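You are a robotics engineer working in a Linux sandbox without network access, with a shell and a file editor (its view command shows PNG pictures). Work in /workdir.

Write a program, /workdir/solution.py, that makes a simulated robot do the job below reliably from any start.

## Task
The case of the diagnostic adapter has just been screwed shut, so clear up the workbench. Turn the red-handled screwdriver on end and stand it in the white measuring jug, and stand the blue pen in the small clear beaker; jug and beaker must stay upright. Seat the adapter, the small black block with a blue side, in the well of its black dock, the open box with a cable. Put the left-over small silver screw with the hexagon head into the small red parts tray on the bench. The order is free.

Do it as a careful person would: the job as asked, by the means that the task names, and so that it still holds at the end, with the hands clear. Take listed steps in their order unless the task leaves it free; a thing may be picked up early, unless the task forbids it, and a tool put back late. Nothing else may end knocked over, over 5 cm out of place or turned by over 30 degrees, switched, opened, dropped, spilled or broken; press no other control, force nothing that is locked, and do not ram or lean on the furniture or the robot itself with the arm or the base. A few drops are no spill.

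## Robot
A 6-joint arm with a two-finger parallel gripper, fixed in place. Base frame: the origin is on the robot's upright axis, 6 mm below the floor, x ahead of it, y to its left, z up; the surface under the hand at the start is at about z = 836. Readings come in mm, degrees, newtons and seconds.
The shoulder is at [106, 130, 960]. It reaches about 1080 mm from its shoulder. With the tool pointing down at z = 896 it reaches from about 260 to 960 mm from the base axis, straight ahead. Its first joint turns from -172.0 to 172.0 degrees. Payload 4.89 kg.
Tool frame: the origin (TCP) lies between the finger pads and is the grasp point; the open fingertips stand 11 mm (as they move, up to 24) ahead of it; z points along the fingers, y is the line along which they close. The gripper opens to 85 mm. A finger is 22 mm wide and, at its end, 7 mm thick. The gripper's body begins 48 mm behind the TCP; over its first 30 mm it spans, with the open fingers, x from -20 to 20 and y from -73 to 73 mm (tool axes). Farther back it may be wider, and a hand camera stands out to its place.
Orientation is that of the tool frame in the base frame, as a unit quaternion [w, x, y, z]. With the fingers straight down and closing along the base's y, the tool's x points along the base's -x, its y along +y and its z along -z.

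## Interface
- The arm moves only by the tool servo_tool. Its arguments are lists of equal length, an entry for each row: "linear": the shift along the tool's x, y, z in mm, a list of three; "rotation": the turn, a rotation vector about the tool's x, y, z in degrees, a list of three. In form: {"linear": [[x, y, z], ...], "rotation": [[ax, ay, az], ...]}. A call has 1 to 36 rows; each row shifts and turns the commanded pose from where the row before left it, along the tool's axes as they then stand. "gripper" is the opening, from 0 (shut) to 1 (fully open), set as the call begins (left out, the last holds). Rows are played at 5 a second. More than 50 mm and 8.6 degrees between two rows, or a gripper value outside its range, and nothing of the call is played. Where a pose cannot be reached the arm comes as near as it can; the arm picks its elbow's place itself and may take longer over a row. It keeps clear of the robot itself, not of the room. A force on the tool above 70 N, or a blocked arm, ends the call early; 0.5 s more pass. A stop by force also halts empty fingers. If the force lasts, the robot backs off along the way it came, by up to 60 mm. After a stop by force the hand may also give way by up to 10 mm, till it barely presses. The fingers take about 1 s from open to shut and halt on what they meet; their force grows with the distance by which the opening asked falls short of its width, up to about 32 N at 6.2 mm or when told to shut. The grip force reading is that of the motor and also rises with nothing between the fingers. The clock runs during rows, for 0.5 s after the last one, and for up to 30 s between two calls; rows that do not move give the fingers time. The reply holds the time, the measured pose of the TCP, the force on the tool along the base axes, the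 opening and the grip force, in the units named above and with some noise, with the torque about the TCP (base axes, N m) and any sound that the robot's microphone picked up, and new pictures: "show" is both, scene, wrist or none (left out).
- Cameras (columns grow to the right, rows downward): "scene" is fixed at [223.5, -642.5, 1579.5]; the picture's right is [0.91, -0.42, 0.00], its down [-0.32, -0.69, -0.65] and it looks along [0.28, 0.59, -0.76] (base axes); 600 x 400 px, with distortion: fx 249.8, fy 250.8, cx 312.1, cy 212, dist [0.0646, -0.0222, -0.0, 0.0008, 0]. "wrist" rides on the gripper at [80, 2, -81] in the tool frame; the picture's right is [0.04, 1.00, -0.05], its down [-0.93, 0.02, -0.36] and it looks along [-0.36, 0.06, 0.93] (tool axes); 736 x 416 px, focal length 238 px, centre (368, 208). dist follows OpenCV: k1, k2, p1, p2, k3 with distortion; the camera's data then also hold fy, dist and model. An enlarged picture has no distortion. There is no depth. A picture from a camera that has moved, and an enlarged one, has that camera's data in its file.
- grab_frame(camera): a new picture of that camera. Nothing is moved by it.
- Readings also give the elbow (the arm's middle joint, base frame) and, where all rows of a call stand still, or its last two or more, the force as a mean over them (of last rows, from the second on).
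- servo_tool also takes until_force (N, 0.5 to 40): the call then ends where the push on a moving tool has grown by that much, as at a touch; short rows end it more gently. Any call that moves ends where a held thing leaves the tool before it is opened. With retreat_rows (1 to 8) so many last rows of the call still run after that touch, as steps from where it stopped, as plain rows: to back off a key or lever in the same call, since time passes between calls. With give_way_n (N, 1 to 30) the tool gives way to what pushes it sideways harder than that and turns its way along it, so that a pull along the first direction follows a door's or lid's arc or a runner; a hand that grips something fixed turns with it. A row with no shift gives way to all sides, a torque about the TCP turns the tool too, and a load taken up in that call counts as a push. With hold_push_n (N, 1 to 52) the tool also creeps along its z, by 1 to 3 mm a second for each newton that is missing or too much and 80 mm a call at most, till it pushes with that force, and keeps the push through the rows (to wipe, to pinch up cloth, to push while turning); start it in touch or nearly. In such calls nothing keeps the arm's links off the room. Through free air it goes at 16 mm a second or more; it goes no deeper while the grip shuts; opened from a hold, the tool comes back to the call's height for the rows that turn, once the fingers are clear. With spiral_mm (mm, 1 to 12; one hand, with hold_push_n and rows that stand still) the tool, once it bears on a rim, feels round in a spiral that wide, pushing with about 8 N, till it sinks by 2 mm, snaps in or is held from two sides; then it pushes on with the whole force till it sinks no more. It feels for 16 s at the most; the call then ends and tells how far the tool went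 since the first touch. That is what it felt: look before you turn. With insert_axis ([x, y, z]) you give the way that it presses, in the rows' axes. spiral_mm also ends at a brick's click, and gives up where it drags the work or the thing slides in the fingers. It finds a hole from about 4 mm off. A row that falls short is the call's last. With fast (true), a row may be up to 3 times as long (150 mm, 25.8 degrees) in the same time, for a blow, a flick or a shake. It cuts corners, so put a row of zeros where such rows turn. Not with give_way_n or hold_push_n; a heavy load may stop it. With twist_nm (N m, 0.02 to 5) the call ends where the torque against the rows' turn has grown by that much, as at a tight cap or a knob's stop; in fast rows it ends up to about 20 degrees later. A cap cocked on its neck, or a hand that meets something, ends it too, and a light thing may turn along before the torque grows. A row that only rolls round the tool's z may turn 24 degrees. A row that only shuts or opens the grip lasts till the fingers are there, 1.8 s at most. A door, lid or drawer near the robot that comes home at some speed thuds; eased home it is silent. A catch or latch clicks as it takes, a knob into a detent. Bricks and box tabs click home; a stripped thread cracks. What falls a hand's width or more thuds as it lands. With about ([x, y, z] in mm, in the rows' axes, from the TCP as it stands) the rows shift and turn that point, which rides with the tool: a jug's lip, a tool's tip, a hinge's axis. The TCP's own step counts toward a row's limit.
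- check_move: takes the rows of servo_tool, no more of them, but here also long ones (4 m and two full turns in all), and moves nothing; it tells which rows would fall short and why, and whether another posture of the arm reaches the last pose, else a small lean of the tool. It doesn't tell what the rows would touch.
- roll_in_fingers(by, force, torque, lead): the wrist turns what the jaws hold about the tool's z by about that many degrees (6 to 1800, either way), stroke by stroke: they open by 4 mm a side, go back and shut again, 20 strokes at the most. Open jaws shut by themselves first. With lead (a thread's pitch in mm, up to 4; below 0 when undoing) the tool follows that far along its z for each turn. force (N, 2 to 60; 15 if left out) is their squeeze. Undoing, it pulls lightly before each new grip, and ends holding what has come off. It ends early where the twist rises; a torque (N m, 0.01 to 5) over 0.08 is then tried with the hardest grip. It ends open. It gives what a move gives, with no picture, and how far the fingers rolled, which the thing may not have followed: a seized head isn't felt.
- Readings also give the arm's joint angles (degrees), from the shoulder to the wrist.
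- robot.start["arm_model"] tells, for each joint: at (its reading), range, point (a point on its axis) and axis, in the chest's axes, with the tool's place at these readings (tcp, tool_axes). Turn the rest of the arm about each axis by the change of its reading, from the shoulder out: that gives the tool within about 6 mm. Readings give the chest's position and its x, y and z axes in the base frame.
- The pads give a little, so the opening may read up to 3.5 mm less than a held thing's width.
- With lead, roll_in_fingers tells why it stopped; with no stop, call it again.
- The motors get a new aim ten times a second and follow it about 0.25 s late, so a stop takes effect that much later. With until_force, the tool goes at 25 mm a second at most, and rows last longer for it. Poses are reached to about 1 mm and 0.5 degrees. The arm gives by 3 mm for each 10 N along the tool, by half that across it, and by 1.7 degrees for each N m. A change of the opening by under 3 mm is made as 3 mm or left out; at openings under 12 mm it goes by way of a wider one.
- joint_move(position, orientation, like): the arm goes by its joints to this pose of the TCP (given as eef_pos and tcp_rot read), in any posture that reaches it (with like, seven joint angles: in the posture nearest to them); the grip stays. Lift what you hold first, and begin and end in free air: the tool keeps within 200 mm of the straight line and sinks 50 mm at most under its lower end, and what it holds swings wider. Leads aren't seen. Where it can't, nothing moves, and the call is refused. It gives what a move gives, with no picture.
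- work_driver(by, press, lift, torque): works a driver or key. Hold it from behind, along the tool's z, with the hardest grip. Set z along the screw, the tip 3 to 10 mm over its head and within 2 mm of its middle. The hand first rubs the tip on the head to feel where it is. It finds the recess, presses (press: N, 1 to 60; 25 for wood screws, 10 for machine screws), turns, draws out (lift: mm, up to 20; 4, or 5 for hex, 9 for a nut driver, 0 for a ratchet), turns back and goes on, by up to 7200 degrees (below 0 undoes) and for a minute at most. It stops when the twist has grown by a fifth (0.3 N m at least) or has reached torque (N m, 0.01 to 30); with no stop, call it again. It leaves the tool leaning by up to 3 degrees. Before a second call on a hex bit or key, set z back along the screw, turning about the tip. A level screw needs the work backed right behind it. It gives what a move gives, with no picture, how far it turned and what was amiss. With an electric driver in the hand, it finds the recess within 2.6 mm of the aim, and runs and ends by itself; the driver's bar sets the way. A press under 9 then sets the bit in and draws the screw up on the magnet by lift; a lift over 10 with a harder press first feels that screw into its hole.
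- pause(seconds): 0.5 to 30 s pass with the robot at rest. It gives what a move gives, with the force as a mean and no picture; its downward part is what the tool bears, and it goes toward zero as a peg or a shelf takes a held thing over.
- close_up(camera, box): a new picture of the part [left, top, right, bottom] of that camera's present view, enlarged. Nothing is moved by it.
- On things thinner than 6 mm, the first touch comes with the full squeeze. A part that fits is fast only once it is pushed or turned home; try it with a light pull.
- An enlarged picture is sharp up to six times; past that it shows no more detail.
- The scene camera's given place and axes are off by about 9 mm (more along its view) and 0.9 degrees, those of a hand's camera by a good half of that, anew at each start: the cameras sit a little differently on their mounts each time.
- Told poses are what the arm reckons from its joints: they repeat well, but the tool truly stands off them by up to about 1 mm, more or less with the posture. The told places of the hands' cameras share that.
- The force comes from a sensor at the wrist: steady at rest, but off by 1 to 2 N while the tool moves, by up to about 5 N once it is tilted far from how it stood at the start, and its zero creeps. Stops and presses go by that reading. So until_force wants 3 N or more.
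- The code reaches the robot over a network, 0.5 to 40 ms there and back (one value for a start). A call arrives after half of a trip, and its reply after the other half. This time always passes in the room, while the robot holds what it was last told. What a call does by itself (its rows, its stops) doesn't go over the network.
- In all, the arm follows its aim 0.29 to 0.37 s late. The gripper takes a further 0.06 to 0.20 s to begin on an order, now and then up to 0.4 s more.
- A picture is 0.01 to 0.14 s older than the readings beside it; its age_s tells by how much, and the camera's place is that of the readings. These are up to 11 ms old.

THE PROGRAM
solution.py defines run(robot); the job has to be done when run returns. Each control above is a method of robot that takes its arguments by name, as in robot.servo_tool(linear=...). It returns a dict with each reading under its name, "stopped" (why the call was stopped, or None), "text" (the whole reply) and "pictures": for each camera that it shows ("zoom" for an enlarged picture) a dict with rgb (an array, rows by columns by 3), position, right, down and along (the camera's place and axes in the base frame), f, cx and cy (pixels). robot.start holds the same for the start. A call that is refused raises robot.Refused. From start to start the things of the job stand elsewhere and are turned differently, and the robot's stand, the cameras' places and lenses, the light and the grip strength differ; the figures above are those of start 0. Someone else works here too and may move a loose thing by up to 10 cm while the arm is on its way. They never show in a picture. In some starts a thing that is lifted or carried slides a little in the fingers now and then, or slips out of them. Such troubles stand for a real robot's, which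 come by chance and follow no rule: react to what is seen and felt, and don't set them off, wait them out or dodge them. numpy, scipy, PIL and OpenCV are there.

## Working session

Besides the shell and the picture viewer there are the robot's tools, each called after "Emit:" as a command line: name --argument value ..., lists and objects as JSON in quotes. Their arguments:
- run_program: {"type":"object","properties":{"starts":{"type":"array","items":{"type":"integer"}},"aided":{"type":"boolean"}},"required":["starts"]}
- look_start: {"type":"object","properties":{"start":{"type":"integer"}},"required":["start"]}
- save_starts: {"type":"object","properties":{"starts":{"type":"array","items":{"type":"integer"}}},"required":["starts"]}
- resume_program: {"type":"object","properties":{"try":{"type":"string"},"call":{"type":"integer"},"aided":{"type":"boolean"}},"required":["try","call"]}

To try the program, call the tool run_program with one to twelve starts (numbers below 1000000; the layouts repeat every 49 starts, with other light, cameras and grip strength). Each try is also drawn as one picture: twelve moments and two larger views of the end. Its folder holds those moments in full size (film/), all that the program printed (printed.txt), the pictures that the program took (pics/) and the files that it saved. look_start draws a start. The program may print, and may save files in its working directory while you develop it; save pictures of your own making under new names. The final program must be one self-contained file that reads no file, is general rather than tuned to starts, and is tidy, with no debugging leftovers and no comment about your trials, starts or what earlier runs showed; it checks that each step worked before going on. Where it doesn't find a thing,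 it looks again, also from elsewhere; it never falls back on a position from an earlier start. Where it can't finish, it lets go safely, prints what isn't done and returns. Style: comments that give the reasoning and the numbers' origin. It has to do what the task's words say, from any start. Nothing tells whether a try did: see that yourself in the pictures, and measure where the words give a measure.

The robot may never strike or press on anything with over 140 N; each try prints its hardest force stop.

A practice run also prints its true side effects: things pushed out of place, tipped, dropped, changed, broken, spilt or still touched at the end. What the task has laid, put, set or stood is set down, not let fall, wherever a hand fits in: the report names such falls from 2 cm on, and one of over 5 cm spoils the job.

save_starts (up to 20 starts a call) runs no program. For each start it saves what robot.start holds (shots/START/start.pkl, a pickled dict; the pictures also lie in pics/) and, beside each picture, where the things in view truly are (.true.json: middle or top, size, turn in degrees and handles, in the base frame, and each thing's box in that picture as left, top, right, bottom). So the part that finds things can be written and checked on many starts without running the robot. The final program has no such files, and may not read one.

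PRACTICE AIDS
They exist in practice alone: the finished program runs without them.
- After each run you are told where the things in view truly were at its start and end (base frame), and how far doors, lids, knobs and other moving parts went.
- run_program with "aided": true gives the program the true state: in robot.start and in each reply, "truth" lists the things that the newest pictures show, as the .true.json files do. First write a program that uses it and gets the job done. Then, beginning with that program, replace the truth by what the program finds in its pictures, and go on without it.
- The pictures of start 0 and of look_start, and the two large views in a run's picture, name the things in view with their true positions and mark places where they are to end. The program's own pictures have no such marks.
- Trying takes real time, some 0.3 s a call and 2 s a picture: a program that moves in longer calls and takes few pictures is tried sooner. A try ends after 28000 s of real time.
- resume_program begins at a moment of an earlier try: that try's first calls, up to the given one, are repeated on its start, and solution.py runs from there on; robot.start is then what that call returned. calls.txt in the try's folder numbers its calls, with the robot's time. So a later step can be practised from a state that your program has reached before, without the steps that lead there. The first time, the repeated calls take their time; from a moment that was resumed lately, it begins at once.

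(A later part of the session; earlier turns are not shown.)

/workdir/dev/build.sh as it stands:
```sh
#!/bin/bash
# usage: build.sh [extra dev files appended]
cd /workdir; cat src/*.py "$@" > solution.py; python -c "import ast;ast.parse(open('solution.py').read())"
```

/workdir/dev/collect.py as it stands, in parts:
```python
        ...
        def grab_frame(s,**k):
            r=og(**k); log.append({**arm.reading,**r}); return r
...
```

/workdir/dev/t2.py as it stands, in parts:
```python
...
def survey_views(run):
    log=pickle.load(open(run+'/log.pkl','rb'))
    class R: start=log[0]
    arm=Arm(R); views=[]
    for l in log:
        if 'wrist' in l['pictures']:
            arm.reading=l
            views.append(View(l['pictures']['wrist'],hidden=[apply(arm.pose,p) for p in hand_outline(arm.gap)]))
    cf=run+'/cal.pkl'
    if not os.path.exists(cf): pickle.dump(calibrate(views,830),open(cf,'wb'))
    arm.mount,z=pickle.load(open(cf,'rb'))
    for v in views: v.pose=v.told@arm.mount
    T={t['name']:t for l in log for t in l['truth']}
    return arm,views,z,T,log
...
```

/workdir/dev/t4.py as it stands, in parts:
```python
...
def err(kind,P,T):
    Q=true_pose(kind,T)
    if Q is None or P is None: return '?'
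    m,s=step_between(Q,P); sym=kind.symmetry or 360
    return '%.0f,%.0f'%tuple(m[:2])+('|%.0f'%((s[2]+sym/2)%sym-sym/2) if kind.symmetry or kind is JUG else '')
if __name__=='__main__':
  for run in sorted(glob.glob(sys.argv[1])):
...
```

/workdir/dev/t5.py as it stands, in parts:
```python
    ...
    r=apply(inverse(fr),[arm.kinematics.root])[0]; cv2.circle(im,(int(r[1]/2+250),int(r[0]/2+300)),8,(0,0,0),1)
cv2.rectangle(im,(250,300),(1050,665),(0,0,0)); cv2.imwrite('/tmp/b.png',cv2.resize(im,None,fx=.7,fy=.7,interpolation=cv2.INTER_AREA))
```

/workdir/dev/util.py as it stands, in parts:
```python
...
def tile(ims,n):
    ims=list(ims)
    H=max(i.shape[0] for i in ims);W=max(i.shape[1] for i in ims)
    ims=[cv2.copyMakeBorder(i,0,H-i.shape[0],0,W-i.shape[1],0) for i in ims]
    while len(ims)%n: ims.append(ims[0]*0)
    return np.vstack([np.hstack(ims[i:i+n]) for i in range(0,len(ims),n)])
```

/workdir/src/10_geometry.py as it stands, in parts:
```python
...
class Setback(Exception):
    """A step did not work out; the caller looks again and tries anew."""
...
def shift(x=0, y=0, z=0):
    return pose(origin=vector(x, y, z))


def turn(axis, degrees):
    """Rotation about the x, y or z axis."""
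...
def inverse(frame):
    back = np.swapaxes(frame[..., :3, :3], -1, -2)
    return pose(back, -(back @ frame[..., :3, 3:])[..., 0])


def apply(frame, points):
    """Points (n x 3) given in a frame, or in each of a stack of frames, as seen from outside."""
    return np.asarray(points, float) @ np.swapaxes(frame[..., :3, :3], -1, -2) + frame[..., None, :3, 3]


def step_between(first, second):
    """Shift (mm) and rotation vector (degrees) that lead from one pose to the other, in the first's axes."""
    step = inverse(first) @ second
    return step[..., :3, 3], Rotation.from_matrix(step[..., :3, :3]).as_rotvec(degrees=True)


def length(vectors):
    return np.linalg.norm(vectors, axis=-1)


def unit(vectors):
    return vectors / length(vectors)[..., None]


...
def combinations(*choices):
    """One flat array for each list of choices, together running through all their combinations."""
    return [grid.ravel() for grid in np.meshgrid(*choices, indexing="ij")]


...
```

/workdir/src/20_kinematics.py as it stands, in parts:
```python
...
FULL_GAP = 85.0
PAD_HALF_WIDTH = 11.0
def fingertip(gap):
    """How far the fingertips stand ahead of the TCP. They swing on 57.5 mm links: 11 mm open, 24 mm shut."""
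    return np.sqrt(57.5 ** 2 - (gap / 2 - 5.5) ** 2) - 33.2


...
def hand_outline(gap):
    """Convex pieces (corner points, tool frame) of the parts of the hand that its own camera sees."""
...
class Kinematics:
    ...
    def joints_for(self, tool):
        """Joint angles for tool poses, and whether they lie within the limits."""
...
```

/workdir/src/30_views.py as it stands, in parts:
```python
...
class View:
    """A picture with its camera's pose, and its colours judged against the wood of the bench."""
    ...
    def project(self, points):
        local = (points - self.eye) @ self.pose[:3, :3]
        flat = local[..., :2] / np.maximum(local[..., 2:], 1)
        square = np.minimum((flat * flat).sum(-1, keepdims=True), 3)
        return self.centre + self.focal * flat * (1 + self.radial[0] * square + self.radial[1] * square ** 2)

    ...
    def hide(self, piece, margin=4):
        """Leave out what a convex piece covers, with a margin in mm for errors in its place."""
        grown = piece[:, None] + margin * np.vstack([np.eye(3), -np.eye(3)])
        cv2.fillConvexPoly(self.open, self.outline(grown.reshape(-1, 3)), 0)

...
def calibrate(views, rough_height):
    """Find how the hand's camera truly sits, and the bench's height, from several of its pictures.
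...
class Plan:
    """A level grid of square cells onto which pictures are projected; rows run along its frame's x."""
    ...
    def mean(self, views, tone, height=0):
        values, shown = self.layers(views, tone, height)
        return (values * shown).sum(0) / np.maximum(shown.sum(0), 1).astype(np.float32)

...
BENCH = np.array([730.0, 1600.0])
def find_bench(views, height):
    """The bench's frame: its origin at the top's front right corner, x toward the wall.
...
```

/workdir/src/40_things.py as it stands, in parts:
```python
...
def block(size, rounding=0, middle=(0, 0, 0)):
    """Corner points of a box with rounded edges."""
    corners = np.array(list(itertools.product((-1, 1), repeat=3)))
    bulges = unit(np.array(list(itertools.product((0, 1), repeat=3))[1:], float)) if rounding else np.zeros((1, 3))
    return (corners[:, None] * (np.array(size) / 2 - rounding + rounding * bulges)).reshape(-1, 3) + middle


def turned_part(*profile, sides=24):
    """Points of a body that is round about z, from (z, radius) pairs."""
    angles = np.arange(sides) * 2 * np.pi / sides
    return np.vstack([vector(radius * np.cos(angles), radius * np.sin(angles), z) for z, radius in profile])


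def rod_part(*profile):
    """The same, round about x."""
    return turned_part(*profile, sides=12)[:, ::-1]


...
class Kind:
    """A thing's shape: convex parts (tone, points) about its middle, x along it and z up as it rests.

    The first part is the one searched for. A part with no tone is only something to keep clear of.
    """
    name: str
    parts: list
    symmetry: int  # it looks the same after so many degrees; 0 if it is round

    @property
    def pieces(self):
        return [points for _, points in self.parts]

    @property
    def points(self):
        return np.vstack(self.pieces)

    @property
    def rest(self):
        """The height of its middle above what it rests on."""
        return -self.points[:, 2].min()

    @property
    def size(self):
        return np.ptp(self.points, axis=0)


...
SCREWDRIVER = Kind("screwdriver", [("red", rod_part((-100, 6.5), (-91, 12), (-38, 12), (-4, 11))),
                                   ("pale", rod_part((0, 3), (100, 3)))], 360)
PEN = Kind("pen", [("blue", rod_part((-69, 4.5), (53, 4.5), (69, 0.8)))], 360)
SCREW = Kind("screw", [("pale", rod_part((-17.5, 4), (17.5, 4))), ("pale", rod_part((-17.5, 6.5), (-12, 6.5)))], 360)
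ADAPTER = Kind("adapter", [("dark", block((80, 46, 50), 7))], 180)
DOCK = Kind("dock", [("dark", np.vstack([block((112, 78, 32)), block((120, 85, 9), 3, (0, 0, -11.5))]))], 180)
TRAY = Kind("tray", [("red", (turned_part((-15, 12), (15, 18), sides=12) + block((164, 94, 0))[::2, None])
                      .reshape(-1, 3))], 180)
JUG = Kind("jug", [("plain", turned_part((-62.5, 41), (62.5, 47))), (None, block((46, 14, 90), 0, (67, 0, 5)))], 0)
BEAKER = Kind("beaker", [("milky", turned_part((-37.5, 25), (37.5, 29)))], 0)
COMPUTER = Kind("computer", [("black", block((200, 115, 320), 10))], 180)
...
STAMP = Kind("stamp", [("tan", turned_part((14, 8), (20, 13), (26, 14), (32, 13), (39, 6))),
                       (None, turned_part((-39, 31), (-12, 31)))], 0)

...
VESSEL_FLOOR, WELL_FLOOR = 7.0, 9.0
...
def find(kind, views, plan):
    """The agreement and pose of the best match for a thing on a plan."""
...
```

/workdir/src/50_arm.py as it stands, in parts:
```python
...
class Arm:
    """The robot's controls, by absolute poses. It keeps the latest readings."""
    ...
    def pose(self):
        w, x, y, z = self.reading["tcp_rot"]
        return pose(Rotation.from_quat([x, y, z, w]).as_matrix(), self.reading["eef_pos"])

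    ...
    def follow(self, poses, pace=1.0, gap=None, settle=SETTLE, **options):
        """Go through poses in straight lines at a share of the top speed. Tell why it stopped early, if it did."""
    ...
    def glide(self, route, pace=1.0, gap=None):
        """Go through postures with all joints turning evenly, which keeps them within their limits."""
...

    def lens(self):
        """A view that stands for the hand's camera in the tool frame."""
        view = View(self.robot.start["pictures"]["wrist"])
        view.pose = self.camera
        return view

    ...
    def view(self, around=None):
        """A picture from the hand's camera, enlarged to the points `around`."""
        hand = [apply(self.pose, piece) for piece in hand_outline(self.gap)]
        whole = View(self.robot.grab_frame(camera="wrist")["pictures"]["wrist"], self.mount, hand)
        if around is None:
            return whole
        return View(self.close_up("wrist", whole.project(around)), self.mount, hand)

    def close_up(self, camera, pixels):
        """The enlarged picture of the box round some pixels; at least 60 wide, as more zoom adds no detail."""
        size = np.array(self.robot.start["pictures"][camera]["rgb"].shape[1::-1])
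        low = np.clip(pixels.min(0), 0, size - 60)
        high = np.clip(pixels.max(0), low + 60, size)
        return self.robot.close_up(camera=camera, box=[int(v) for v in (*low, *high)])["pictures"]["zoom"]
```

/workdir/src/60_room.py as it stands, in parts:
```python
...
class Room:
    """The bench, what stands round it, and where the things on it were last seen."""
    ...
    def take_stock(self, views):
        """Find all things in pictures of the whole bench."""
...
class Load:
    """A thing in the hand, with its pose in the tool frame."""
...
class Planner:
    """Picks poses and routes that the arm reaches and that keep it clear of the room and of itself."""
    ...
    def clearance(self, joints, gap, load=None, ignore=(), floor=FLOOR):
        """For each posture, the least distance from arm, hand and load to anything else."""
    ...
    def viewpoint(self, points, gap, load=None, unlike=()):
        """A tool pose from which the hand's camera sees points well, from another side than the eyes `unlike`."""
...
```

```bash
cd /workdir; python - <<'E'
s=open('/workdir/src/50_arm.py').read()
a=s.index('        hand = [apply(self.pose, piece) for piece in hand_outline(self.gap)]'); b=s.index('    def close_up')
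s=s[:a]+'''        if around is None:
            picture = self.robot.grab_frame(camera="wrist")["pictures"]["wrist"]
        else:
            picture = self.close_up("wrist", self.lens().project(apply(inverse(self.pose), around)))
        return self.view_of(picture)

    def view_of(self, picture):
        return View(picture, self.mount, [apply(self.pose, piece) for piece in hand_outline(self.gap)])

'''+s[b:]
s=s.replace('''    def lens(self):''','''    def feel(self, target, newtons, gently=0):
        """Go straight to a pose unless something is touched; the last `gently` mm at 8 mm a second."""
        way = target[:3, 3] - self.pose[:3, 3]
        stopped = None
        if length(way) > gently:
            stopped = self.follow([shift(*-gently * unit(way)) @ target], 0.1, settle=0, until_force=newtons)
        if gently and not stopped:
            stopped = self.follow([target], 0.035, settle=0, until_force=newtons)
        return stopped

    def set_gap(self, gap):
        """Open or shut the fingers; they take up to 0.6 s to begin and 1 s for their whole stroke."""
        self.follow([], gap=gap, settle=3 + round(5 * abs(gap - self.gap) / FULL_GAP))

    def lens(self):''')
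open('/workdir/src/50_arm.py','w').write(s)
s=open('/workdir/src/40_things.py').read()
s=s.replace('''0 if it is round
''','''0 if it is round
    least_score: float = 0.5  # a match below this is taken for something else
''')
s=s.replace("(None, turned_part((-39, 31), (-12, 31)))], 0)","(None, turned_part((-39, 31), (-12, 31)))], 0, 0.15)")
s=s.replace('''SCREW = Kind("screw", [("pale", rod_part((-17.5, 4), (17.5, 4))), ("pale", rod_part((-17.5, 6.5), (-12, 6.5)))], 360)''','''SCREW = Kind("screw", [("pale", rod_part((-17.5, 4), (17.5, 4))),
                       ("pale", rod_part((-17.5, 6.5), (-12, 6.5)))], 360, 0.2)''')
open('/workdir/src/40_things.py','w').write(s)
E
cat > src/70_chores.py <<'E'
# --------------------------------------------------------------------------- ways to take and to put

@dataclass
class Grasp:
    """A tool pose in a thing's frame, the thing's width there, and how much less it is liked than the best."""
    tool: np.ndarray
    width: float
    cost: float

    @property
    def opening(self):
        # 7 mm to spare on each side: things are seen to within 2, and may lie 20 from each other.
        return min(self.width + 14, FULL_GAP)


def grasp(kind, aim, heading, tilt, width, lowest, cost):
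    """Fingers that point at `aim`, tilted toward `heading`, their lowest corner so far above the thing's foot."""
    sine, cosine = np.sin(np.radians(tilt)), np.cos(np.radians(tilt))
    back = fingertip(width) + (lowest + PAD_HALF_WIDTH * abs(sine) - kind.rest - aim[2]) / cosine
    return Grasp(shift(*aim) @ turn("z", heading) @ turn("y", -tilt) @ turn("x", 180) @ shift(z=-back), width, cost)


def standing_poses(rod, vessel, most_lean):
    """Ways to stand a rod point down in a vessel (its frame): poses at rest, poses over the mouth, costs.

    Leaning it away from the hand keeps the hand more upright and leaves it little way to topple.
    """
    lean, bearing, roll = combinations(np.array([1, 0.6, 0.1]) * most_lean, np.arange(0, 360, 12), np.arange(-90, 91, 30))
    depth = vessel.size[2] - VESSEL_FLOOR
    # As much room is left at the point as at the rim.
    aside = depth * np.tan(np.radians(lean)) / 2 + (rod.rest - 5) / 2 * lean / most_lean
    upended = turn("y", 90 + lean) @ turn("x", 180 + roll) @ shift(-rod.size[0] / 2)
    # The point comes in through the middle of the mouth, from 30 mm above it.
    return (turn("z", bearing) @ shift(-aside, 0, VESSEL_FLOOR - vessel.rest) @ upended,
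            turn("z", bearing) @ shift(aside * 30 / depth, 0, vessel.rest + 30) @ upended,
            0.8 * (most_lean - lean) + 0.03 * abs(roll))


def lying_poses(kind, floor, headings, drop):
    """The same for laying a thing on a floor at some height, coming straight down."""
    rests = shift(z=floor + kind.rest) @ turn("z", np.array(headings))
    return rests, shift(z=drop) @ rests, np.zeros(len(rests))


@dataclass(eq=False)
class Chore:
    """A thing, its home, the ways to take it and the ways to put it there (in the home's frame)."""
    thing: Kind
    home: Kind
    grasps: list
    ways: tuple


# The fingertips stay this far above the bench when they shut on something thin.
SKIM = 1.0

CHORES = [
    # The well is 23 mm deep, so the fingers stay 27 above the adapter's foot. Taken by its ends it
    # leaves them just 2.5 mm a side; that is for places that the arm reaches in no other way.
    Chore(ADAPTER, DOCK,
          [grasp(ADAPTER, (0, 0, 13), heading, tilt, 80 if heading % 180 else 46, 27,
                 0.2 * abs(tilt) + (25 if heading % 180 else 0))
           for heading in (0, 90, 180, 270) for tilt in range(-48, 49, 8)],
          lying_poses(ADAPTER, WELL_FLOOR - DOCK.rest, (0, 180), 50)),
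    Chore(SCREW, TRAY,
          [grasp(SCREW, (2, 0, -1.5), heading, tilt, 13, SKIM, 0.5 * abs(tilt))
           for heading in (0, 180) for tilt in range(-24, 25, 8)],
          lying_poses(SCREW, VESSEL_FLOOR - TRAY.rest, np.arange(0, 360, 15), 55)),
    # Rods are taken near their blunt end with the camera on the point's side. Every degree that the
    # fingers tilt toward the point is one less that the hand has to lie over when the rod stands.
    Chore(PEN, BEAKER,
          [grasp(PEN, (x, 0, 0), 0, tilt, 9, SKIM, 0.012 * tilt ** 2 + 0.1 * abs(x + 36))
           for x in (-36, -52) for tilt in (0, 12, 22, 32)],
          standing_poses(PEN, BEAKER, 20)),
    Chore(SCREWDRIVER, JUG,
          [grasp(SCREWDRIVER, (x, 0, 0), 0, tilt, 24, 2.5, 0.25 * abs(tilt - 20) + 0.1 * abs(x + 56))
           for x in (-56, -74) for tilt in (-10, 5, 20, 32, 44)],
          standing_poses(SCREWDRIVER, JUG, 22)),
]


E
cat > src/80_job.py <<'E'
# --------------------------------------------------------------------------- the job

# Hand poses for looking the bench over: x and y on it, height, heading and tilt. The right half
# comes first, as the trolley on the left can pass for wood until more of the bench is seen.
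SURVEY = [(130, 550, 390, 0, -5), (130, 330, 420, -5, 20), (250, 450, 420, -80, 10), (390, 560, 400, -10, 0),
          (390, 860, 380, -40, 0), (330, 1020, 400, 70, 12), (150, 1080, 420, 25, -8), (150, 800, 420, 0, 0)]


class Job:
    def __init__(self, robot):
        self.arm, self.load = Arm(robot), None
        views = self.survey()
        self.arm.mount, height = calibrate(views, ROUGH_HEIGHT)
        for view in views:
            view.pose = view.told @ self.arm.mount
        self.room = Room(find_bench(views, height))
        self.room.take_stock(views)
        self.planner = Planner(self.arm, self.room)

    def survey(self):
        arm = self.arm
        views, root = [arm.view_of(arm.reading["pictures"]["wrist"])], arm.kinematics.root[:2]
        for x, y, height, heading, tilt in SURVEY:
            goal = find_bench(views, ROUGH_HEIGHT) @ shift(x, y, height) @ turn("z", heading) @ turn("y", 180 - tilt)
            out = goal[:2, 3] - root
            goal[:2, 3] = root + unit(out) * np.clip(length(out), 420, 660)
            joints, reached = arm.kinematics.joints_for(goal)
            if reached:
                if arm.glide([joints], gap=4):
                    raise Setback("the arm was stopped")
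                views.append(arm.view())
        return views

    def travel(self, goal, gap=None):
        route = self.planner.route(goal, max(self.arm.gap, gap or 0), self.load)
        stopped = self.arm.glide(route, 0.8 if self.load else 1.0, gap)
        if stopped:
            raise Setback(f"the arm was stopped on its way: {stopped}")

    def look(self, kind, margin):
        place = self.room.places[kind]
        view = self.arm.view(apply(place, block(kind.size + (2 * margin, 2 * margin, 0))))
        for piece in self.load.pieces if self.load else ():
            view.hide(apply(self.arm.pose, piece))
        return view

    def locate(self, kind):
        """Go and see where a thing is now."""
        place = self.room.places[kind]
        gap = None if self.load else 4
        self.travel(self.planner.viewpoint(apply(place, block(kind.size + (60, 60, 0), 1)), gap or self.arm.gap, self.load), gap)
        view = self.look(kind, 110)
        half = kind.size[0] / 2 + 120
        plan = Plan(shift(*place[:2, 3], self.room.height), (-half, -half), (half, half), 1 if kind is SCREW else 2)
        score, place = find(kind, [view], plan)
        if score < kind.least_score:
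            raise Setback(f"the {kind.name} is not in sight")
        self.room.places[kind] = place
        return view

    def confirm(self, kind, earlier):
        view = self.look(kind, 40)
        return view

    def best_way(self, chore, grip, gap):
        """The merit and number of the best way to put a thing that is held so."""
        rests, hovers, costs = chore.ways
        stages = self.room.places[chore.home] @ np.array([rests, hovers]) @ inverse(grip)
        ignore = [chore.thing, TRAY if chore.home is TRAY else DOCK if chore.home is DOCK else None]
        merits = self.planner.merits(stages, gap, ignore=ignore, floor=0) - costs
        return merits.max(), merits.argmax()

    def choose_grasp(self, chore):
        place, rated = self.room.places[chore.thing], []
        for option in chore.grasps:
            work = place @ option.tool
            merit = self.planner.merits(np.array([[work], [shift(z=55) @ work]]), option.opening,
                                        ignore=[chore.thing], floor=0)[0] - option.cost
            if merit > -np.inf:
                rated.append((merit + max(self.best_way(chore, inverse(option.tool), option.opening)[0], -200), option))
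        if not rated:
            raise Setback(f"the hand cannot get at the {chore.thing.name}")
        return max(rated, key=lambda pair: pair[0])[1]

    def take(self, chore):
        arm, kind = self.arm, chore.thing
        view = self.locate(kind)
        option = self.choose_grasp(chore)
        self.travel(shift(z=55) @ self.room.places[kind] @ option.tool, option.opening)
        self.confirm(kind, view)
        work = self.room.places[kind] @ option.tool
        arm.follow([shift(z=35) @ work], 0.5)
        if kind.rest < 10:
            arm.feel(shift(z=-6) @ work, 4, 12)
            early = arm.pose[2, 3] - work[2, 3] + SKIM
            if early > 4.5:
                raise Setback(f"the fingers met something beside the {kind.name}")
            arm.follow([shift(z=early + 0.5) @ work], 0.2)
        elif arm.feel(work, 4):
            raise Setback(f"the fingers met something beside the {kind.name}")
        arm.set_gap(0)
        if not 0.5 * option.width - 3 < arm.gap < option.width + 3:
            raise Setback(f"the fingers missed the {kind.name}")
        self.load = Load(kind, inverse(option.tool))
        self.opening = option.opening
        del self.room.places[kind]
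        arm.follow([shift(z=55) @ work], 0.4)

    def put(self, chore):
        arm = self.arm
        view = self.locate(chore.home)
        arm.view(apply(arm.pose @ self.load.grip, block(self.load.kind.size + 30)))
        merit, way = self.best_way(chore, self.load.grip, self.opening)
        if merit == -np.inf:
            raise Setback("no way")
        rest, hover = (self.room.places[chore.home] @ poses[way] @ inverse(self.load.grip) for poses in chore.ways[:2])
        self.travel(hover)
        self.confirm(chore.home, view)
        arm.view()
        arm.robot.grab_frame(camera="scene")
        arm.follow([hover], 0.3)
        if chore.thing in (PEN, SCREWDRIVER):
            arm.feel(rest, 4, 8)
        else:
            arm.feel(shift(z=-7) @ rest, 5, 12)
        if arm.pose[2, 3] > rest[2, 3] + 12:
            raise Setback("it did not go in")
        arm.set_gap(self.opening)
        self.load = None
        arm.follow([shift(z=10) @ arm.pose @ shift(z=-30), shift(z=50) @ arm.pose @ shift(z=-35)], 0.4)
        if chore.thing in (PEN, SCREWDRIVER):
            self.room.standing[chore.home] = chore.thing
        self.locate(chore.home)


ROUGH_HEIGHT = 830


def run(robot):
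    job = Job(robot)
    for chore in CHORES:
        try:
            job.take(chore)
            job.put(chore)
        except Setback as trouble:
            print(chore.thing.name, trouble)
            job.arm.set_gap(job.arm.gap + 15)
            job.load = None
            job.arm.follow([shift(z=60) @ job.arm.pose], 0.4)
            job.arm.view()
E
cat > dev/trace.py <<'E'


# ---- dev tracing (not part of the final program)
import pickle,time
NAMES={'screwdriver':'screwdriver','pen':'pen','screw':'eight millimetre bolt','adapter':'diagnostic adapter','dock':'adapter dock','tray':'parts tray','jug':'measuring jug','beaker':'beaker','computer':'small computer','pump bottle':'sanitiser bottle','stamp':'rubber stamp'}
LOG=[]; TR={}; OUT=[]; CUR={}
def say(*a): OUT.append('%3d %5.1f '%(len(LOG)-1,CUR.get('t',0))+' '.join(str(x) for x in a))
class Proxy:
    def __init__(s,r): s.r=r; s.start=r.start; s.Refused=r.Refused; s.note('start',{},r.start)
    def note(s,name,k,rep):
        j=CUR.get('job'); e={**rep,'call':name,'args':k,'stage':CUR.get('stage')}
        if j is not None and hasattr(j,'room'):
            e['belief']=dict(places={a.name:b for a,b in j.room.places.items()},mount=j.arm.mount,bench=j.room.bench,pose=j.arm.pose,gap=j.arm.gap,load=j.load and (j.load.kind.name,j.load.grip))
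        e['pictures']={c:{**p,'rgb':cv2.imencode('.png',p['rgb'])[1]} for c,p in rep.get('pictures',{}).items()}
        LOG.append(e); CUR['t']=rep.get('time_s',CUR.get('t',0))
        if rep.get('stopped'): say('   stop:',rep['stopped'][:110])
        for t in rep.get('truth',[]) or []:
            if 'centre' in t:
                o=TR.get(t['name']); held=j is not None and j.load and NAMES[j.load.kind.name]==t['name']
                if o and not held and length(np.subtract(o['centre'],t['centre']))>2.5: say('   MOVED',t['name'],o['centre'],'->',t['centre'],t.get('yaw'),t.get('tilt'))
                TR[t['name']]=t
                if held and e['pictures']: say('   inhand',np.round(apply(inverse(j.arm.pose@j.load.grip),[t['centre']])[0],1),'tilt',t.get('tilt'),'believed',round(float(np.degrees(np.arccos(np.clip((j.arm.pose@j.load.grip)[2,2],-1,1))))),'gap',j.arm.gap)
    def __getattr__(s,n):
        f=getattr(s.r,n)
        def g(**k):
            rep=f(**k); s.note(n,k,rep); return rep
        return g
def terr(kind,P):
    t=TR.get(NAMES.get(kind.name))
    if t is None or P is None: return '' if P is None else '@%.0f,%.0f'%tuple(P[:2,3])
    Q=shift(*t['centre'])@turn('z',t['yaw'])
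    if kind is JUG: Q=Q@shift(21.5)@turn('z',180)
    if kind is COMPUTER: Q=Q@turn('z',90)
    m,s=step_between(Q,P); sym=kind.symmetry or 360
    return '(%.1f,%.1f'%tuple(m[:2])+('|%.0f)'%((s[2]+sym/2)%sym-sym/2) if kind.symmetry or kind is JUG else ')')
def wrap(owner,name,before=None,after=None):
    f=owner[name] if isinstance(owner,dict) else getattr(owner,name,None)
    if f is None: return
    def g(*a,**k):
        if before: before(*a,**k)
        t=time.process_time()
        try: r=f(*a,**k)
        except Setback as e:
            if not getattr(e,'told',0): say('  SETBACK',e); e.told=1
            raise
        CUR['dt']=time.process_time()-t
        if after: after(r,*a,**k)
        return r
    owner.__setitem__(name,g) if isinstance(owner,dict) else setattr(owner,name,g)
wrap(Job,'__init__',lambda j,r:CUR.update(job=j))
for _n in('take','put','locate','confirm','is_done','check_load','lay_down','search'):
    wrap(Job,_n,lambda j,*a,_n=_n,**k:(CUR.update(stage=_n+' '+(getattr(a[0],'thing',a[0]).name if a else '')),_n in('take','put','lay_down','search') and say(CUR['stage'].upper())))
wrap(globals(),'find',None,lambda r,k,*a:say('  find',k.name,'%.2f'%r[0],terr(k,r[1])))
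wrap(Job,'choose_grasp',None,lambda r,j,c:say('  grasp w',r.width,'x %.0f tilt %.0f'%(r.tool[0,3],np.degrees(np.arccos(-r.tool[2,2]))),'%.1fs'%CUR['dt']))
wrap(Planner,'route',None,lambda r,p,g,gap,load=None:say('  route',len(r),np.round(r[-1]).astype(int),'room %.0f'%p.clearance(r[-1][None],gap,load)[0],'%.1fs'%CUR['dt']))
wrap(Arm,'feel',None,lambda r,a,t,*x:say('  feel',np.round(a.pose[:3,3]-t[:3,3],1),'F',a.reading['force']))
wrap(Arm,'set_gap',None,lambda r,a,g:say('  gap',g,'->',a.gap))
_run=run
def run(robot):
    try: _run(Proxy(robot))
    finally:
        pickle.dump(LOG,open('log.pkl','wb')); open('trace.txt','w').write('\n'.join(OUT)+'\n')
E
dev/build.sh dev/trace.py; cat > dev/t6.py <<'E'
import sys; sys.path.insert(0,'dev')
from t4 import *
for run in sys.argv[1:]:
    arm,views,z,T,log=survey_views(run); t=time.time()
    j=Job.__new__(Job); j.arm=arm; j.load=None; j.room=Room(find_bench(views,z)); j.room.take_stock(views); j.planner=Planner(arm,j.room)
    print([k.name+err(k,P,T) if k.name in NAMES else k.name for k,P in j.room.places.items()],time.time()-t)
    for c in CHORES:
        t=time.time(); V=j.planner.viewpoint(apply(j.room.places[c.home],block(c.home.size+(60,60,0),1)),4); t1=time.time()
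        g=j.choose_grasp(c); t2=time.time(); m,w=j.best_way(c,inverse(g.tool),g.opening)
        H=j.room.places[c.home]@c.ways[1][w]@g.tool
        r=j.planner.route(H,g.width,Load(c.thing,inverse(g.tool)))
        print(c.thing.name,arm.kinematics.joints_for(V)[0].round(),g.cost,m,np.round(r[-1]),len(r),'%.1f %.1f %.1f'%(t1-t,t2-t1,time.time()-t2))
E
python dev/t6.py runs/007_start7 runs/007_start1
```

```text
['computer-0,1|-1', 'pump bottle-0,-0|-1', 'jug-3,1|-2', 'beaker1,-2', 'tray-1,-4|-0', 'remote control', 'dock2,2|-1', 'adapter-1,0|1', 'stamp1,-2', 'screwdriver-2,-1|0', 'pen3,-0|-0', 'screw0,-0|1'] 8.837220430374146
adapter [ 22.  36.  62.  87.  98. -34.] 0.0 -0.003782710104392695 [ 15.  24.  90. 114.  90.  42.] 1 0.2 0.4 0.0
screw [34. 19. 89. 96. 81. 37.] 0.0 -0.012242902424813334 [  42.   13.  108.  121.   90. -111.] 1 0.1 0.1 0.0
pen [ -31.   36.   55.  113.  101. -123.] 1.6 -7.990135372297084 [-27.  61.  53. 193. 120. -12.] 3 0.1 0.2 0.3
screwdriver [-44.   1.  94.  84.  98. -37.] 1.8 -0.7997487855167573 [ -71.   -9.   98.   56.   53. -138.] 1 0.1 0.5 0.1
['computer-1,0|1', 'pump bottle-0,-1|0', 'jug1,-3|5', 'beaker-1,-2', 'tray-1,-2|-0', 'remote control', 'dock1,-1|-0', 'adapter1,-0|0', 'stamp-3,6', 'screwdriver-2,-0|0', 'pen1,-0|0', 'screw-1,1|-1'] 8.614080667495728
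adapter [   5.   55.   37.  105.   96. -156.] 6.4 -9.256477908924047 [-6. 71. 14. 88. 58. 96.] 2 0.1 0.3 0.1
screw [19. 18. 92. 99. 81. 37.] 0.0 -0.00533960727598588 [  27.   15.  109.  124.   90. -112.] 1 0.1 0.1 0.0
pen [-24.  55.  39. 111. 114.  -6.] 1.6 -1.5987387351504043 [-35.  51.  70. 194.  81. -13.] 1 0.1 0.2 0.0
screwdriver [-61.  47.  30.  63.  92. -10.] 1.8 -0.6867197340178416 [-59.  17.  92. 156. 102.  11.] 1 0.1 0.3 0.1
```

Emit:
run_program --starts '[0,1]' --aided true

```text
start 0: the program ran to its end; ended at 156 s after 88 calls; force stops 0; side effects: none; picture: runs/008_start0/film.png
truly, at the start (base frame, mm): screwdriver middle [552.0, -17.0, 848.0], turned -142.0 degrees; measuring jug middle [287.0, -256.0, 899.0], turned 45.0 degrees; pen middle [720.0, 38.0, 840.0], turned -44.0 degrees; beaker middle [638.0, -574.0, 874.0], turned -108.0 degrees; diagnostic adapter middle [650.0, -110.0, 861.0], turned 45.0 degrees; adapter dock well top [973.0, -107.0, 845.0], turned -174.0 degrees; adapter dock middle [973.0, -107.0, 852.0], turned -174.0 degrees; eight millimetre bolt middle [503.0, -152.0, 842.0], turned -166.0 degrees; parts tray middle [811.0, 313.0, 851.0], turned -81.0 degrees
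truly, at the end (base frame, mm): screwdriver middle [312.0, -235.0, 929.0], turned -146.0 degrees; measuring jug middle [287.0, -255.0, 899.0], turned 44.0 degrees; pen middle [636.0, -567.0, 916.0], turned -75.0 degrees; beaker middle [638.0, -574.0, 874.0], turned -108.0 degrees; diagnostic adapter middle [972.0, -107.0, 871.0], turned 6.0 degrees; adapter dock well top [973.0, -107.0, 845.0], turned -174.0 degrees; adapter dock middle [973.0, -107.0, 852.0], turned -174.0 degrees; eight millimetre bolt middle [438.0, -180.0, 842.0], turned -165.0 degrees; parts tray middle [811.0, 313.0, 851.0], turned -81.0 degrees
truly, parts that move: sanitiser pump slides from 0 (shut) to 13 (open) mm: -0 at the start, -0 to -0 on the way, -0 at the end; computer power key slides from 0 (shut) to 4 (open) mm: -0 at the start, -0 to -0 on the way, -0 at the end; remote power key slides from 0 (shut) to 4 (open) mm: -0 at the start, -0 to -0 on the way, -0 at the end
screw the fingers missed the screw
pen no way

start 1: the program ran to its end; ended at 125 s after 68 calls; force stops 0; side effects: pen was dropped, not set down; picture: runs/008_start1/film.png
truly, at the start (base frame, mm): screwdriver middle [458.0, -41.0, 832.0], turned -45.0 degrees; measuring jug middle [475.0, -540.0, 883.0], turned 16.0 degrees; pen middle [602.0, 114.0, 825.0], turned -117.0 degrees; beaker middle [890.0, -401.0, 858.0], turned -85.0 degrees; diagnostic adapter middle [699.0, 267.0, 845.0], turned -33.0 degrees; adapter dock well top [989.0, 169.0, 829.0], turned -101.0 degrees; adapter dock middle [989.0, 169.0, 836.0], turned -101.0 degrees; eight millimetre bolt middle [448.0, -196.0, 826.0], turned 13.0 degrees; parts tray middle [477.0, 364.0, 835.0], turned 64.0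 degrees
truly, at the end (base frame, mm): 
truly, parts that move: computer power key slides from 0 (shut) to 4 (open) mm: -0 at the start, -0 to -0 on the way, -0 at the end; sanitiser pump slides from 0 (shut) to 13 (open) mm: -0 at the start, -0 to -0 on the way, -0 at the end; remote power key slides from 0 (shut) to 4 (open) mm: -0 at the start, -0 to -0 on the way, -0 at the end
screw the hand cannot get at the screw
pen the beaker is not in sight
screwdriver the fingers missed the screwdriver
```

```bash
cd /workdir; cat runs/008_start0/trace.txt | tail -n +13; echo; tail -n +13 runs/008_start1/trace.txt | grep -v route
```

```text
 16  24.7 TAKE ADAPTER
 16  24.7   route 1 [-27  30  72  88  87  14] room 86 0.0s
 18  36.7   find adapter 0.84 (-0.2,-0.8|0)
 18  36.7   grasp w 46 x -4 tilt 16 0.3s
 18  36.7   route 1 [-30  15 106 125  75 -75] room 36 0.0s
 22  44.0   feel [-0.2  0.1  0. ] F [0.2, 0.3, 0.4]
 23  46.7   gap 0 -> 46.0
 24  48.3 PUT ADAPTER
 24  48.3   route 1 [-11  26  77 133  88 -94] room 140 0.0s
 26  51.1    inhand [-0.2  0.2  0.3] tilt 33 believed 33 gap 46.0
 26  51.1   find dock 0.94 (0.4,1.0|-0)
 27  51.1    inhand [-0.2  0.2  0.3] tilt 33 believed 33 gap 46.0
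 27  51.1   route 1 [-17  56  40 111  84 -22] room 21 0.0s
 29  54.9    inhand [-0.3  0.6 -0.6] tilt 0 believed 0 gap 46.0
 30  54.9    inhand [-0.3  0.6 -0.6] tilt 0 believed 0 gap 46.0
 31  54.9    inhand [-0.3  0.6  0.4] tilt 0 believed 0 gap 46.0
 34  60.8    stop: stopped in row 7: the force on the tool changed by as much as was asked; the commanded pose now lies on the ro
 34  60.8   feel [-0.1 -0.   8.1] F [0.0, 0.4, -0.2]
 35  62.6   gap 60 -> 60.4
 36  64.9   route 1 [  -9   60   25   93  102 -123] room 93 0.0s
 37  69.0    MOVED spanner [1143.0, 220.0, 839.0] -> [1175.0, 259.0, 839.0] -35.0 0
 38  69.0    MOVED spanner [1175.0, 259.0, 839.0] -> [1143.0, 220.0, 839.0] -33.0 0
 38  69.0    MOVED spanner [1143.0, 220.0, 839.0] -> [1175.0, 259.0, 839.0] -35.0 0
 38  69.0   find dock 0.76 (-0.2,0.7|-1)
 38  69.0 TAKE SCREW
 38  69.0   route 1 [-25   0 113 113  90 -96] room 104 0.0s
 40  72.3   find screw 1.00 (-1.3,0.7|-2)
 40  72.3   grasp w 13 x 2 tilt 0 0.1s
 40  72.3   route 1 [-36   4 121 125  90 -48] room 31 0.0s
 43  76.4    MOVED eight millimetre bolt [503.0, -152.0, 842.0] -> [438.0, -180.0, 842.0] -165.0 0
 45  80.5    stop: stopped in row 8: the force on the tool changed by as much as was asked; the commanded pose now lies on the ro
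 45  80.5   feel [-0.2 -0.6  4.7] F [0.9, 0.6, 0.6]
 47  84.0   gap 0 -> 0.0
 47  84.0   SETBACK the fingers missed the screw
 48  85.9   gap 15.0 -> 14.8
 50  87.7 TAKE PEN
 50  87.7   route 1 [ -2  31  73 104  90 -65] room 102 0.0s
 52  90.7   find pen 1.00 (0.7,1.1|0)
 52  90.7   grasp w 9 x -52 tilt 0 0.3s
 52  90.7   route 1 [  -6   24   95  119   90 -142] room 30 0.0s
 57  99.6    stop: stopped in row 8: the force on the tool changed by as much as was asked; the commanded pose now lies on the ro
 57  99.6   feel [ 0.  -0.5  4.7] F [0.2, 0.9, 0.8]
 59 102.6    MOVED pen [720.0, 38.0, 840.0] -> [722.0, 40.0, 841.0] -43.0 0
 59 102.6   gap 0 -> 9.2
 60 104.3 PUT PEN
 60 104.3   route 2 [ -51   32   74  118   96 -156] room 30 0.1s
 62 109.3    inhand [-1.   0.1  0.2] tilt 14 believed 14 gap 8.8
 62 109.3   find beaker 0.59 (-146.4,57.9)
 63 109.3    inhand [-1.   0.1  0.2] tilt 14 believed 14 gap 8.8
 63 109.3   SETBACK no way
 64 111.3   gap 23.8 -> 24.0
 66 113.2 TAKE SCREWDRIVER
 66 113.2   route 1 [  -9   -3  115  112   90 -128] room 109 0.0s
 68 117.2   find screwdriver 0.99 (-0.8,0.5|-1)
 68 117.2   grasp w 24 x -80 tilt 20 0.4s
 68 117.2   route 1 [ -5  23  94 102 103 -40] room 34 0.0s
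 72 124.5   feel [-0.4  0.5 -0.5] F [0.1, 0.8, 1.1]
 73 126.7   gap 0 -> 24.0
 74 128.6 PUT SCREWDRIVER
 74 128.6   route 2 [-62  -4 109  91  94 -17] room 24 0.0s
 76 132.8    inhand [0.5 0.5 0.4] tilt 6 believed 6 gap 24.0
 76 132.8   find jug 0.84 (-1.1,-0.8|0)
 77 132.8    inhand [0.5 0.5 0.4] tilt 6 believed 6 gap 24.0
 77 132.8   route 2 [ -89  -23  109   56   51 -133] room 24 0.0s
 79 138.0    inhand [ 0.8  0.3 -0.3] tilt 68 believed 68 gap 24.0
 80 138.0    inhand [ 0.8  0.3 -0.3] tilt 68 believed 68 gap 24.0
 81 138.0    inhand [ 0.8  0.3 -0.3] tilt 68 believed 68 gap 24.0
 84 148.2   feel [-0.  -0.3  0.1] F [0.7, -0.7, -1.4]
 85 150.1   gap 38 -> 38.0
 86 152.3   route 1 [ -56  -25   90   66   90 -132] room 140 0.0s
 88 155.6   find jug 0.76 (5.0,0.5|-3)

 16  24.3 TAKE ADAPTER
 17  36.2    MOVED spanner [788.0, 637.0, 824.0] -> [786.0, 687.0, 824.0] 6.0 0
 18  36.2    MOVED spanner [786.0, 687.0, 824.0] -> [788.0, 637.0, 824.0] 8.0 0
 18  36.2    MOVED spanner [788.0, 637.0, 824.0] -> [786.0, 687.0, 824.0] 6.0 0
 18  36.2   find adapter 0.93 (-1.0,-0.5|1)
 18  36.2   grasp w 46 x -8 tilt 32 0.3s
 19  40.0    MOVED spanner [786.0, 687.0, 824.0] -> [788.0, 637.0, 824.0] 8.0 0
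 19  40.0    MOVED spanner [788.0, 637.0, 824.0] -> [786.0, 687.0, 824.0] 6.0 0
 20  40.0    MOVED spanner [786.0, 687.0, 824.0] -> [788.0, 637.0, 824.0] 8.0 0
 20  40.0    MOVED spanner [788.0, 637.0, 824.0] -> [786.0, 687.0, 824.0] 6.0 0
 21  41.4    MOVED spanner [786.0, 687.0, 824.0] -> [788.0, 637.0, 824.0] 8.0 0
 21  41.4    MOVED spanner [788.0, 637.0, 824.0] -> [786.0, 687.0, 824.0] 6.0 0
 22  43.6    MOVED spanner [786.0, 687.0, 824.0] -> [788.0, 637.0, 824.0] 8.0 0
 22  43.6    MOVED spanner [788.0, 637.0, 824.0] -> [786.0, 687.0, 824.0] 6.0 0
 22  43.6   feel [0.  0.  0.2] F [-0.6, 0.5, 0.5]
 23  46.2    MOVED spanner [786.0, 687.0, 824.0] -> [788.0, 637.0, 824.0] 8.0 0
 23  46.2    MOVED spanner [788.0, 637.0, 824.0] -> [786.0, 687.0, 824.0] 6.0 0
 23  46.2   gap 0 -> 45.9
 24  47.9    MOVED spanner [786.0, 687.0, 824.0] -> [788.0, 637.0, 824.0] 8.0 0
 24  47.9    MOVED spanner [788.0, 637.0, 824.0] -> [786.0, 687.0, 824.0] 6.0 0
 24  47.9 PUT ADAPTER
 26  51.1    inhand [-0.6  0.6 -0.9] tilt 59 believed 59 gap 45.9
 26  51.1   find dock 0.99 (0.8,-0.5|-0)
 27  51.1    inhand [-0.6  0.6 -0.9] tilt 59 believed 59 gap 45.9
 29  55.5    inhand [-1.   0.  -1.5] tilt 0 believed 0 gap 45.9
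 30  55.5    inhand [-1.   0.  -1.5] tilt 0 believed 0 gap 45.9
 31  55.5    inhand [-1.   0.  -1.5] tilt 0 believed 0 gap 45.9
 34  61.3    stop: stopped in row 6: the force on the tool changed by as much as was asked; the commanded pose now lies on the ro
 34  61.3   feel [-0.  -0.7  8.6] F [-0.1, -1.0, -0.2]
 35  63.2   gap 60 -> 60.3
 38  69.0   find dock 0.97 (0.3,-0.0|-1)
 38  69.0 TAKE SCREW
 40  77.2   find screw 0.82 (-79.8,-581.2|169)
 40  77.2   SETBACK the hand cannot get at the screw
 41  78.9   gap 19.8 -> 19.5
 43  80.8    MOVED socket [721.0, -707.0, 839.0] -> [719.0, -647.0, 839.0] -88.0 0
 43  80.8    MOVED socket [719.0, -647.0, 839.0] -> [781.0, -705.0, 839.0] -28.0 0
 43  80.8    MOVED socket [781.0, -705.0, 839.0] -> [779.0, -645.0, 839.0] -48.0 0
 43  80.8 TAKE PEN
 45  86.6   find pen 1.00 (0.7,-0.7|0)
 45  86.6   grasp w 9 x -52 tilt 0 0.2s
 50  94.9    stop: stopped in row 8: the force on the tool changed by as much as was asked; the commanded pose now lies on the ro
 50  94.9   feel [-0.4 -0.1  4.2] F [1.0, -0.5, 0.3]
 52  98.2   gap 0 -> 8.7
 53 100.0 PUT PEN
 54 104.4    MOVED socket [779.0, -645.0, 839.0] -> [839.0, -642.0, 839.0] -8.0 0
 55 104.4    inhand [ 0.5 -0.4 -2.3] tilt 27 believed 29 gap 8.7
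 55 104.4   find beaker 0.40 (-111.6,-47.4)
 55 104.4   SETBACK the beaker is not in sight
 56 106.3   gap 23.7 -> 24.0
 58 108.2 TAKE SCREWDRIVER
 60 111.6   find screwdriver 0.99 (-1.1,-0.1|0)
 60 111.6   grasp w 24 x -80 tilt 20 0.3s
 64 118.8   feel [ 0.5 -0.5 -0.6] F [1.2, -1.0, 1.1]
 65 121.1   gap 0 -> 0.0
 65 121.1   SETBACK the fingers missed the screwdriver
 66 122.9   gap 15.0 -> 14.7
```

View /workdir/runs/008_start0/film.png

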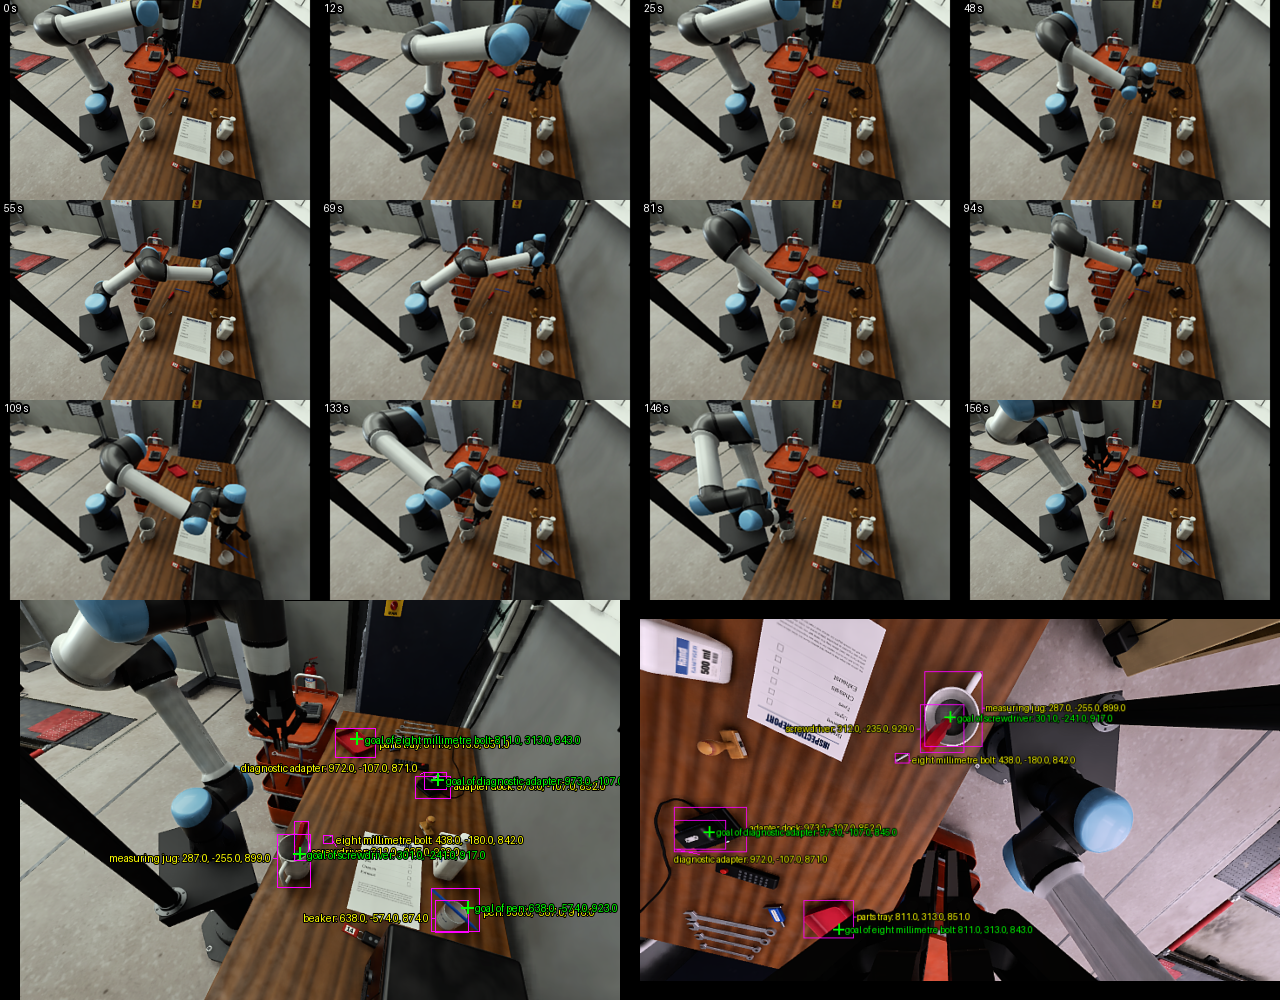

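```bash
cd /workdir; sed -i "s/if o and not held and length/if o and not held and t['name'] not in('spanner','socket') and length/" dev/trace.py; cat > dev/lg.py <<'E'
import sys; sys.path.insert(0,'dev')
from t4 import *
KINDS={k.name:k for k in Room.KINDS}
def load(run):
    log=pickle.load(open(run+'/log.pkl','rb')); T={}; R={}
    for e in log:
        for p in e['pictures'].values():
            if p['rgb'].ndim<3: p['rgb']=cv2.imdecode(p['rgb'],1)
        T={**T,**{t['name']:t for t in e.get('truth') or []}}; e['T']=T
        if 'eef_pos' in e: R=e
        e['R']=R
    return log
def arm_at(log,i):
    class R: start=log[0]
    arm=Arm(R); arm.reading=log[i]['R']; arm.mount=next(e for e in log if 'belief' in e)['belief']['mount']; return arm
def view_at(log,i,hide=True):
    e=log[i]; arm=arm_at(log,i); c,p=list(e['pictures'].items())[-1]
    if i==0: p=e['pictures']['wrist']
    elif e['args'].get('camera')=='scene': return View(p)
    v=arm.view_of(p); b=e.get('belief')
    if b and b['load'] and hide:
        for pc in KINDS[b['load'][0]].pieces: v.hide(apply(arm.pose@b['load'][1],pc))
    return v
def survey_of(log): return [view_at(log,i) for i,e in enumerate(log) if 'wrist' in e['pictures'] and 'belief' not in e]
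def pic(log,i,g=.7):
    e=log[i]; im=(255*(list(e['pictures'].values())[-1]['rgb'][:,:,::-1]/255)**g).astype(np.uint8).copy()
    cv2.putText(im,'%d %s'%(i,e['stage']),(3,28),0,1,(0,255,255),2); return im
def save(ims,n,sc,f='/tmp/b.png'): cv2.imwrite(f,cv2.resize(tile(ims,n),None,fx=sc,fy=sc,interpolation=cv2.INTER_AREA))
if __name__=='__main__':
    log=load(sys.argv[1]); n=int(sys.argv[2]); sc=float(sys.argv[3]); lo=int(sys.argv[4]); hi=int(sys.argv[5]) if len(sys.argv)>5 else 999
    save([pic(log,i) for i,e in enumerate(log) if e['pictures'] and lo<=i<=hi],n,sc)
E
python dev/lg.py runs/008_start0 5 .4 17
```

```text
(no output)
```

View /tmp/b.png

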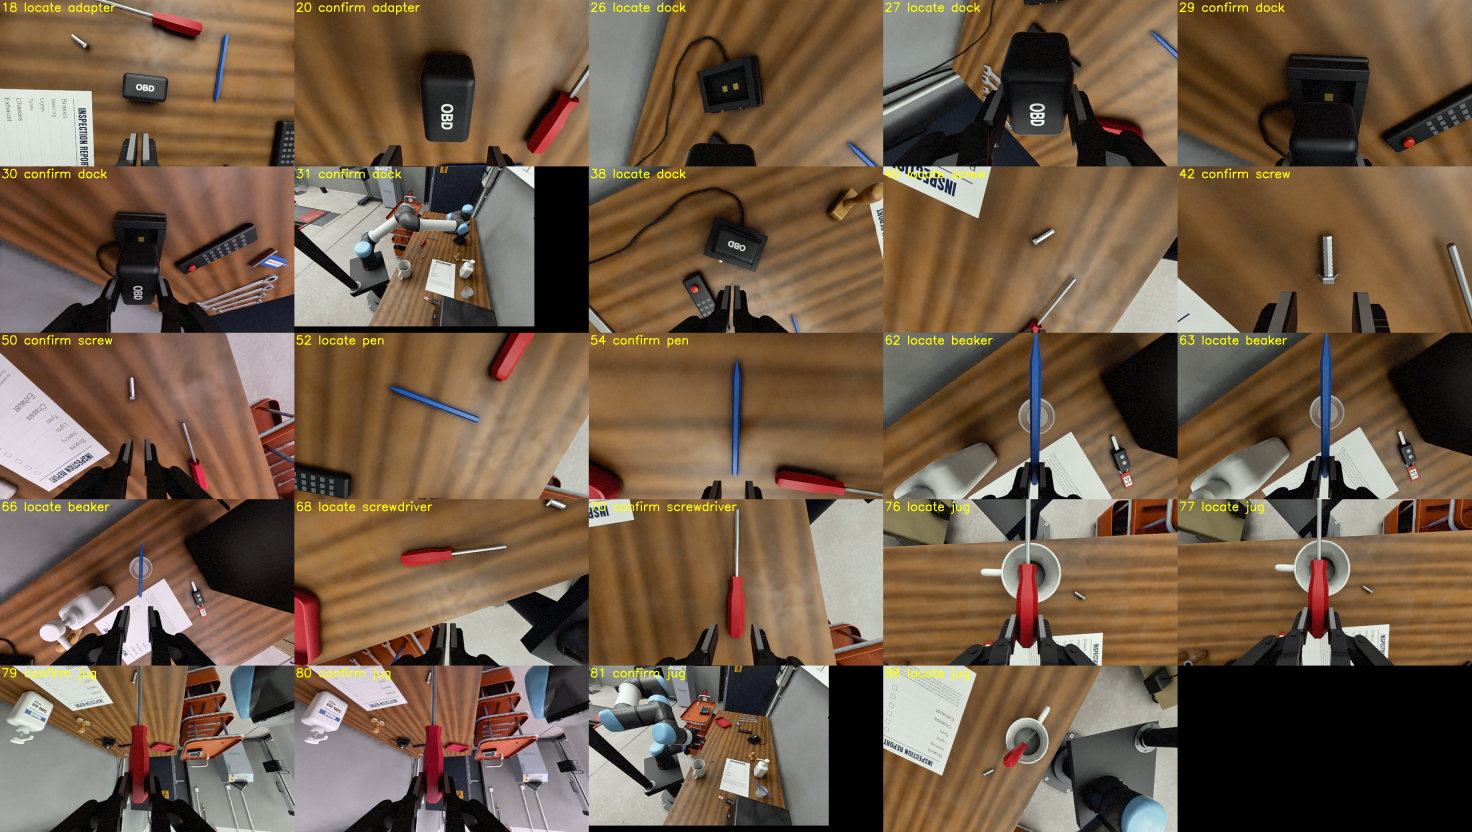

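```bash
cd /workdir; cat > dev/t5.py <<'E'
import sys; sys.path.insert(0,'dev')
from lg import *
log=load('runs/008_start1'); views=survey_of(log); b=log[20]['belief']; room=Room(b['bench']); room.take_stock(views)
views2=survey_of(log)
plan=Plan(room.bench,(-30,0),BENCH,2)
g=np.maximum(plan.mean(views2,'plain',6),plan.mean(views2,'dark',6))
im=(255*np.dstack([plan.mean(views2,'pale',6),g,g])).astype(np.uint8)
save([pic(log,40),pic(log,55),im,pic(log,62)],2,.7)
E
python dev/t5.py
```

```text
(no output)
```

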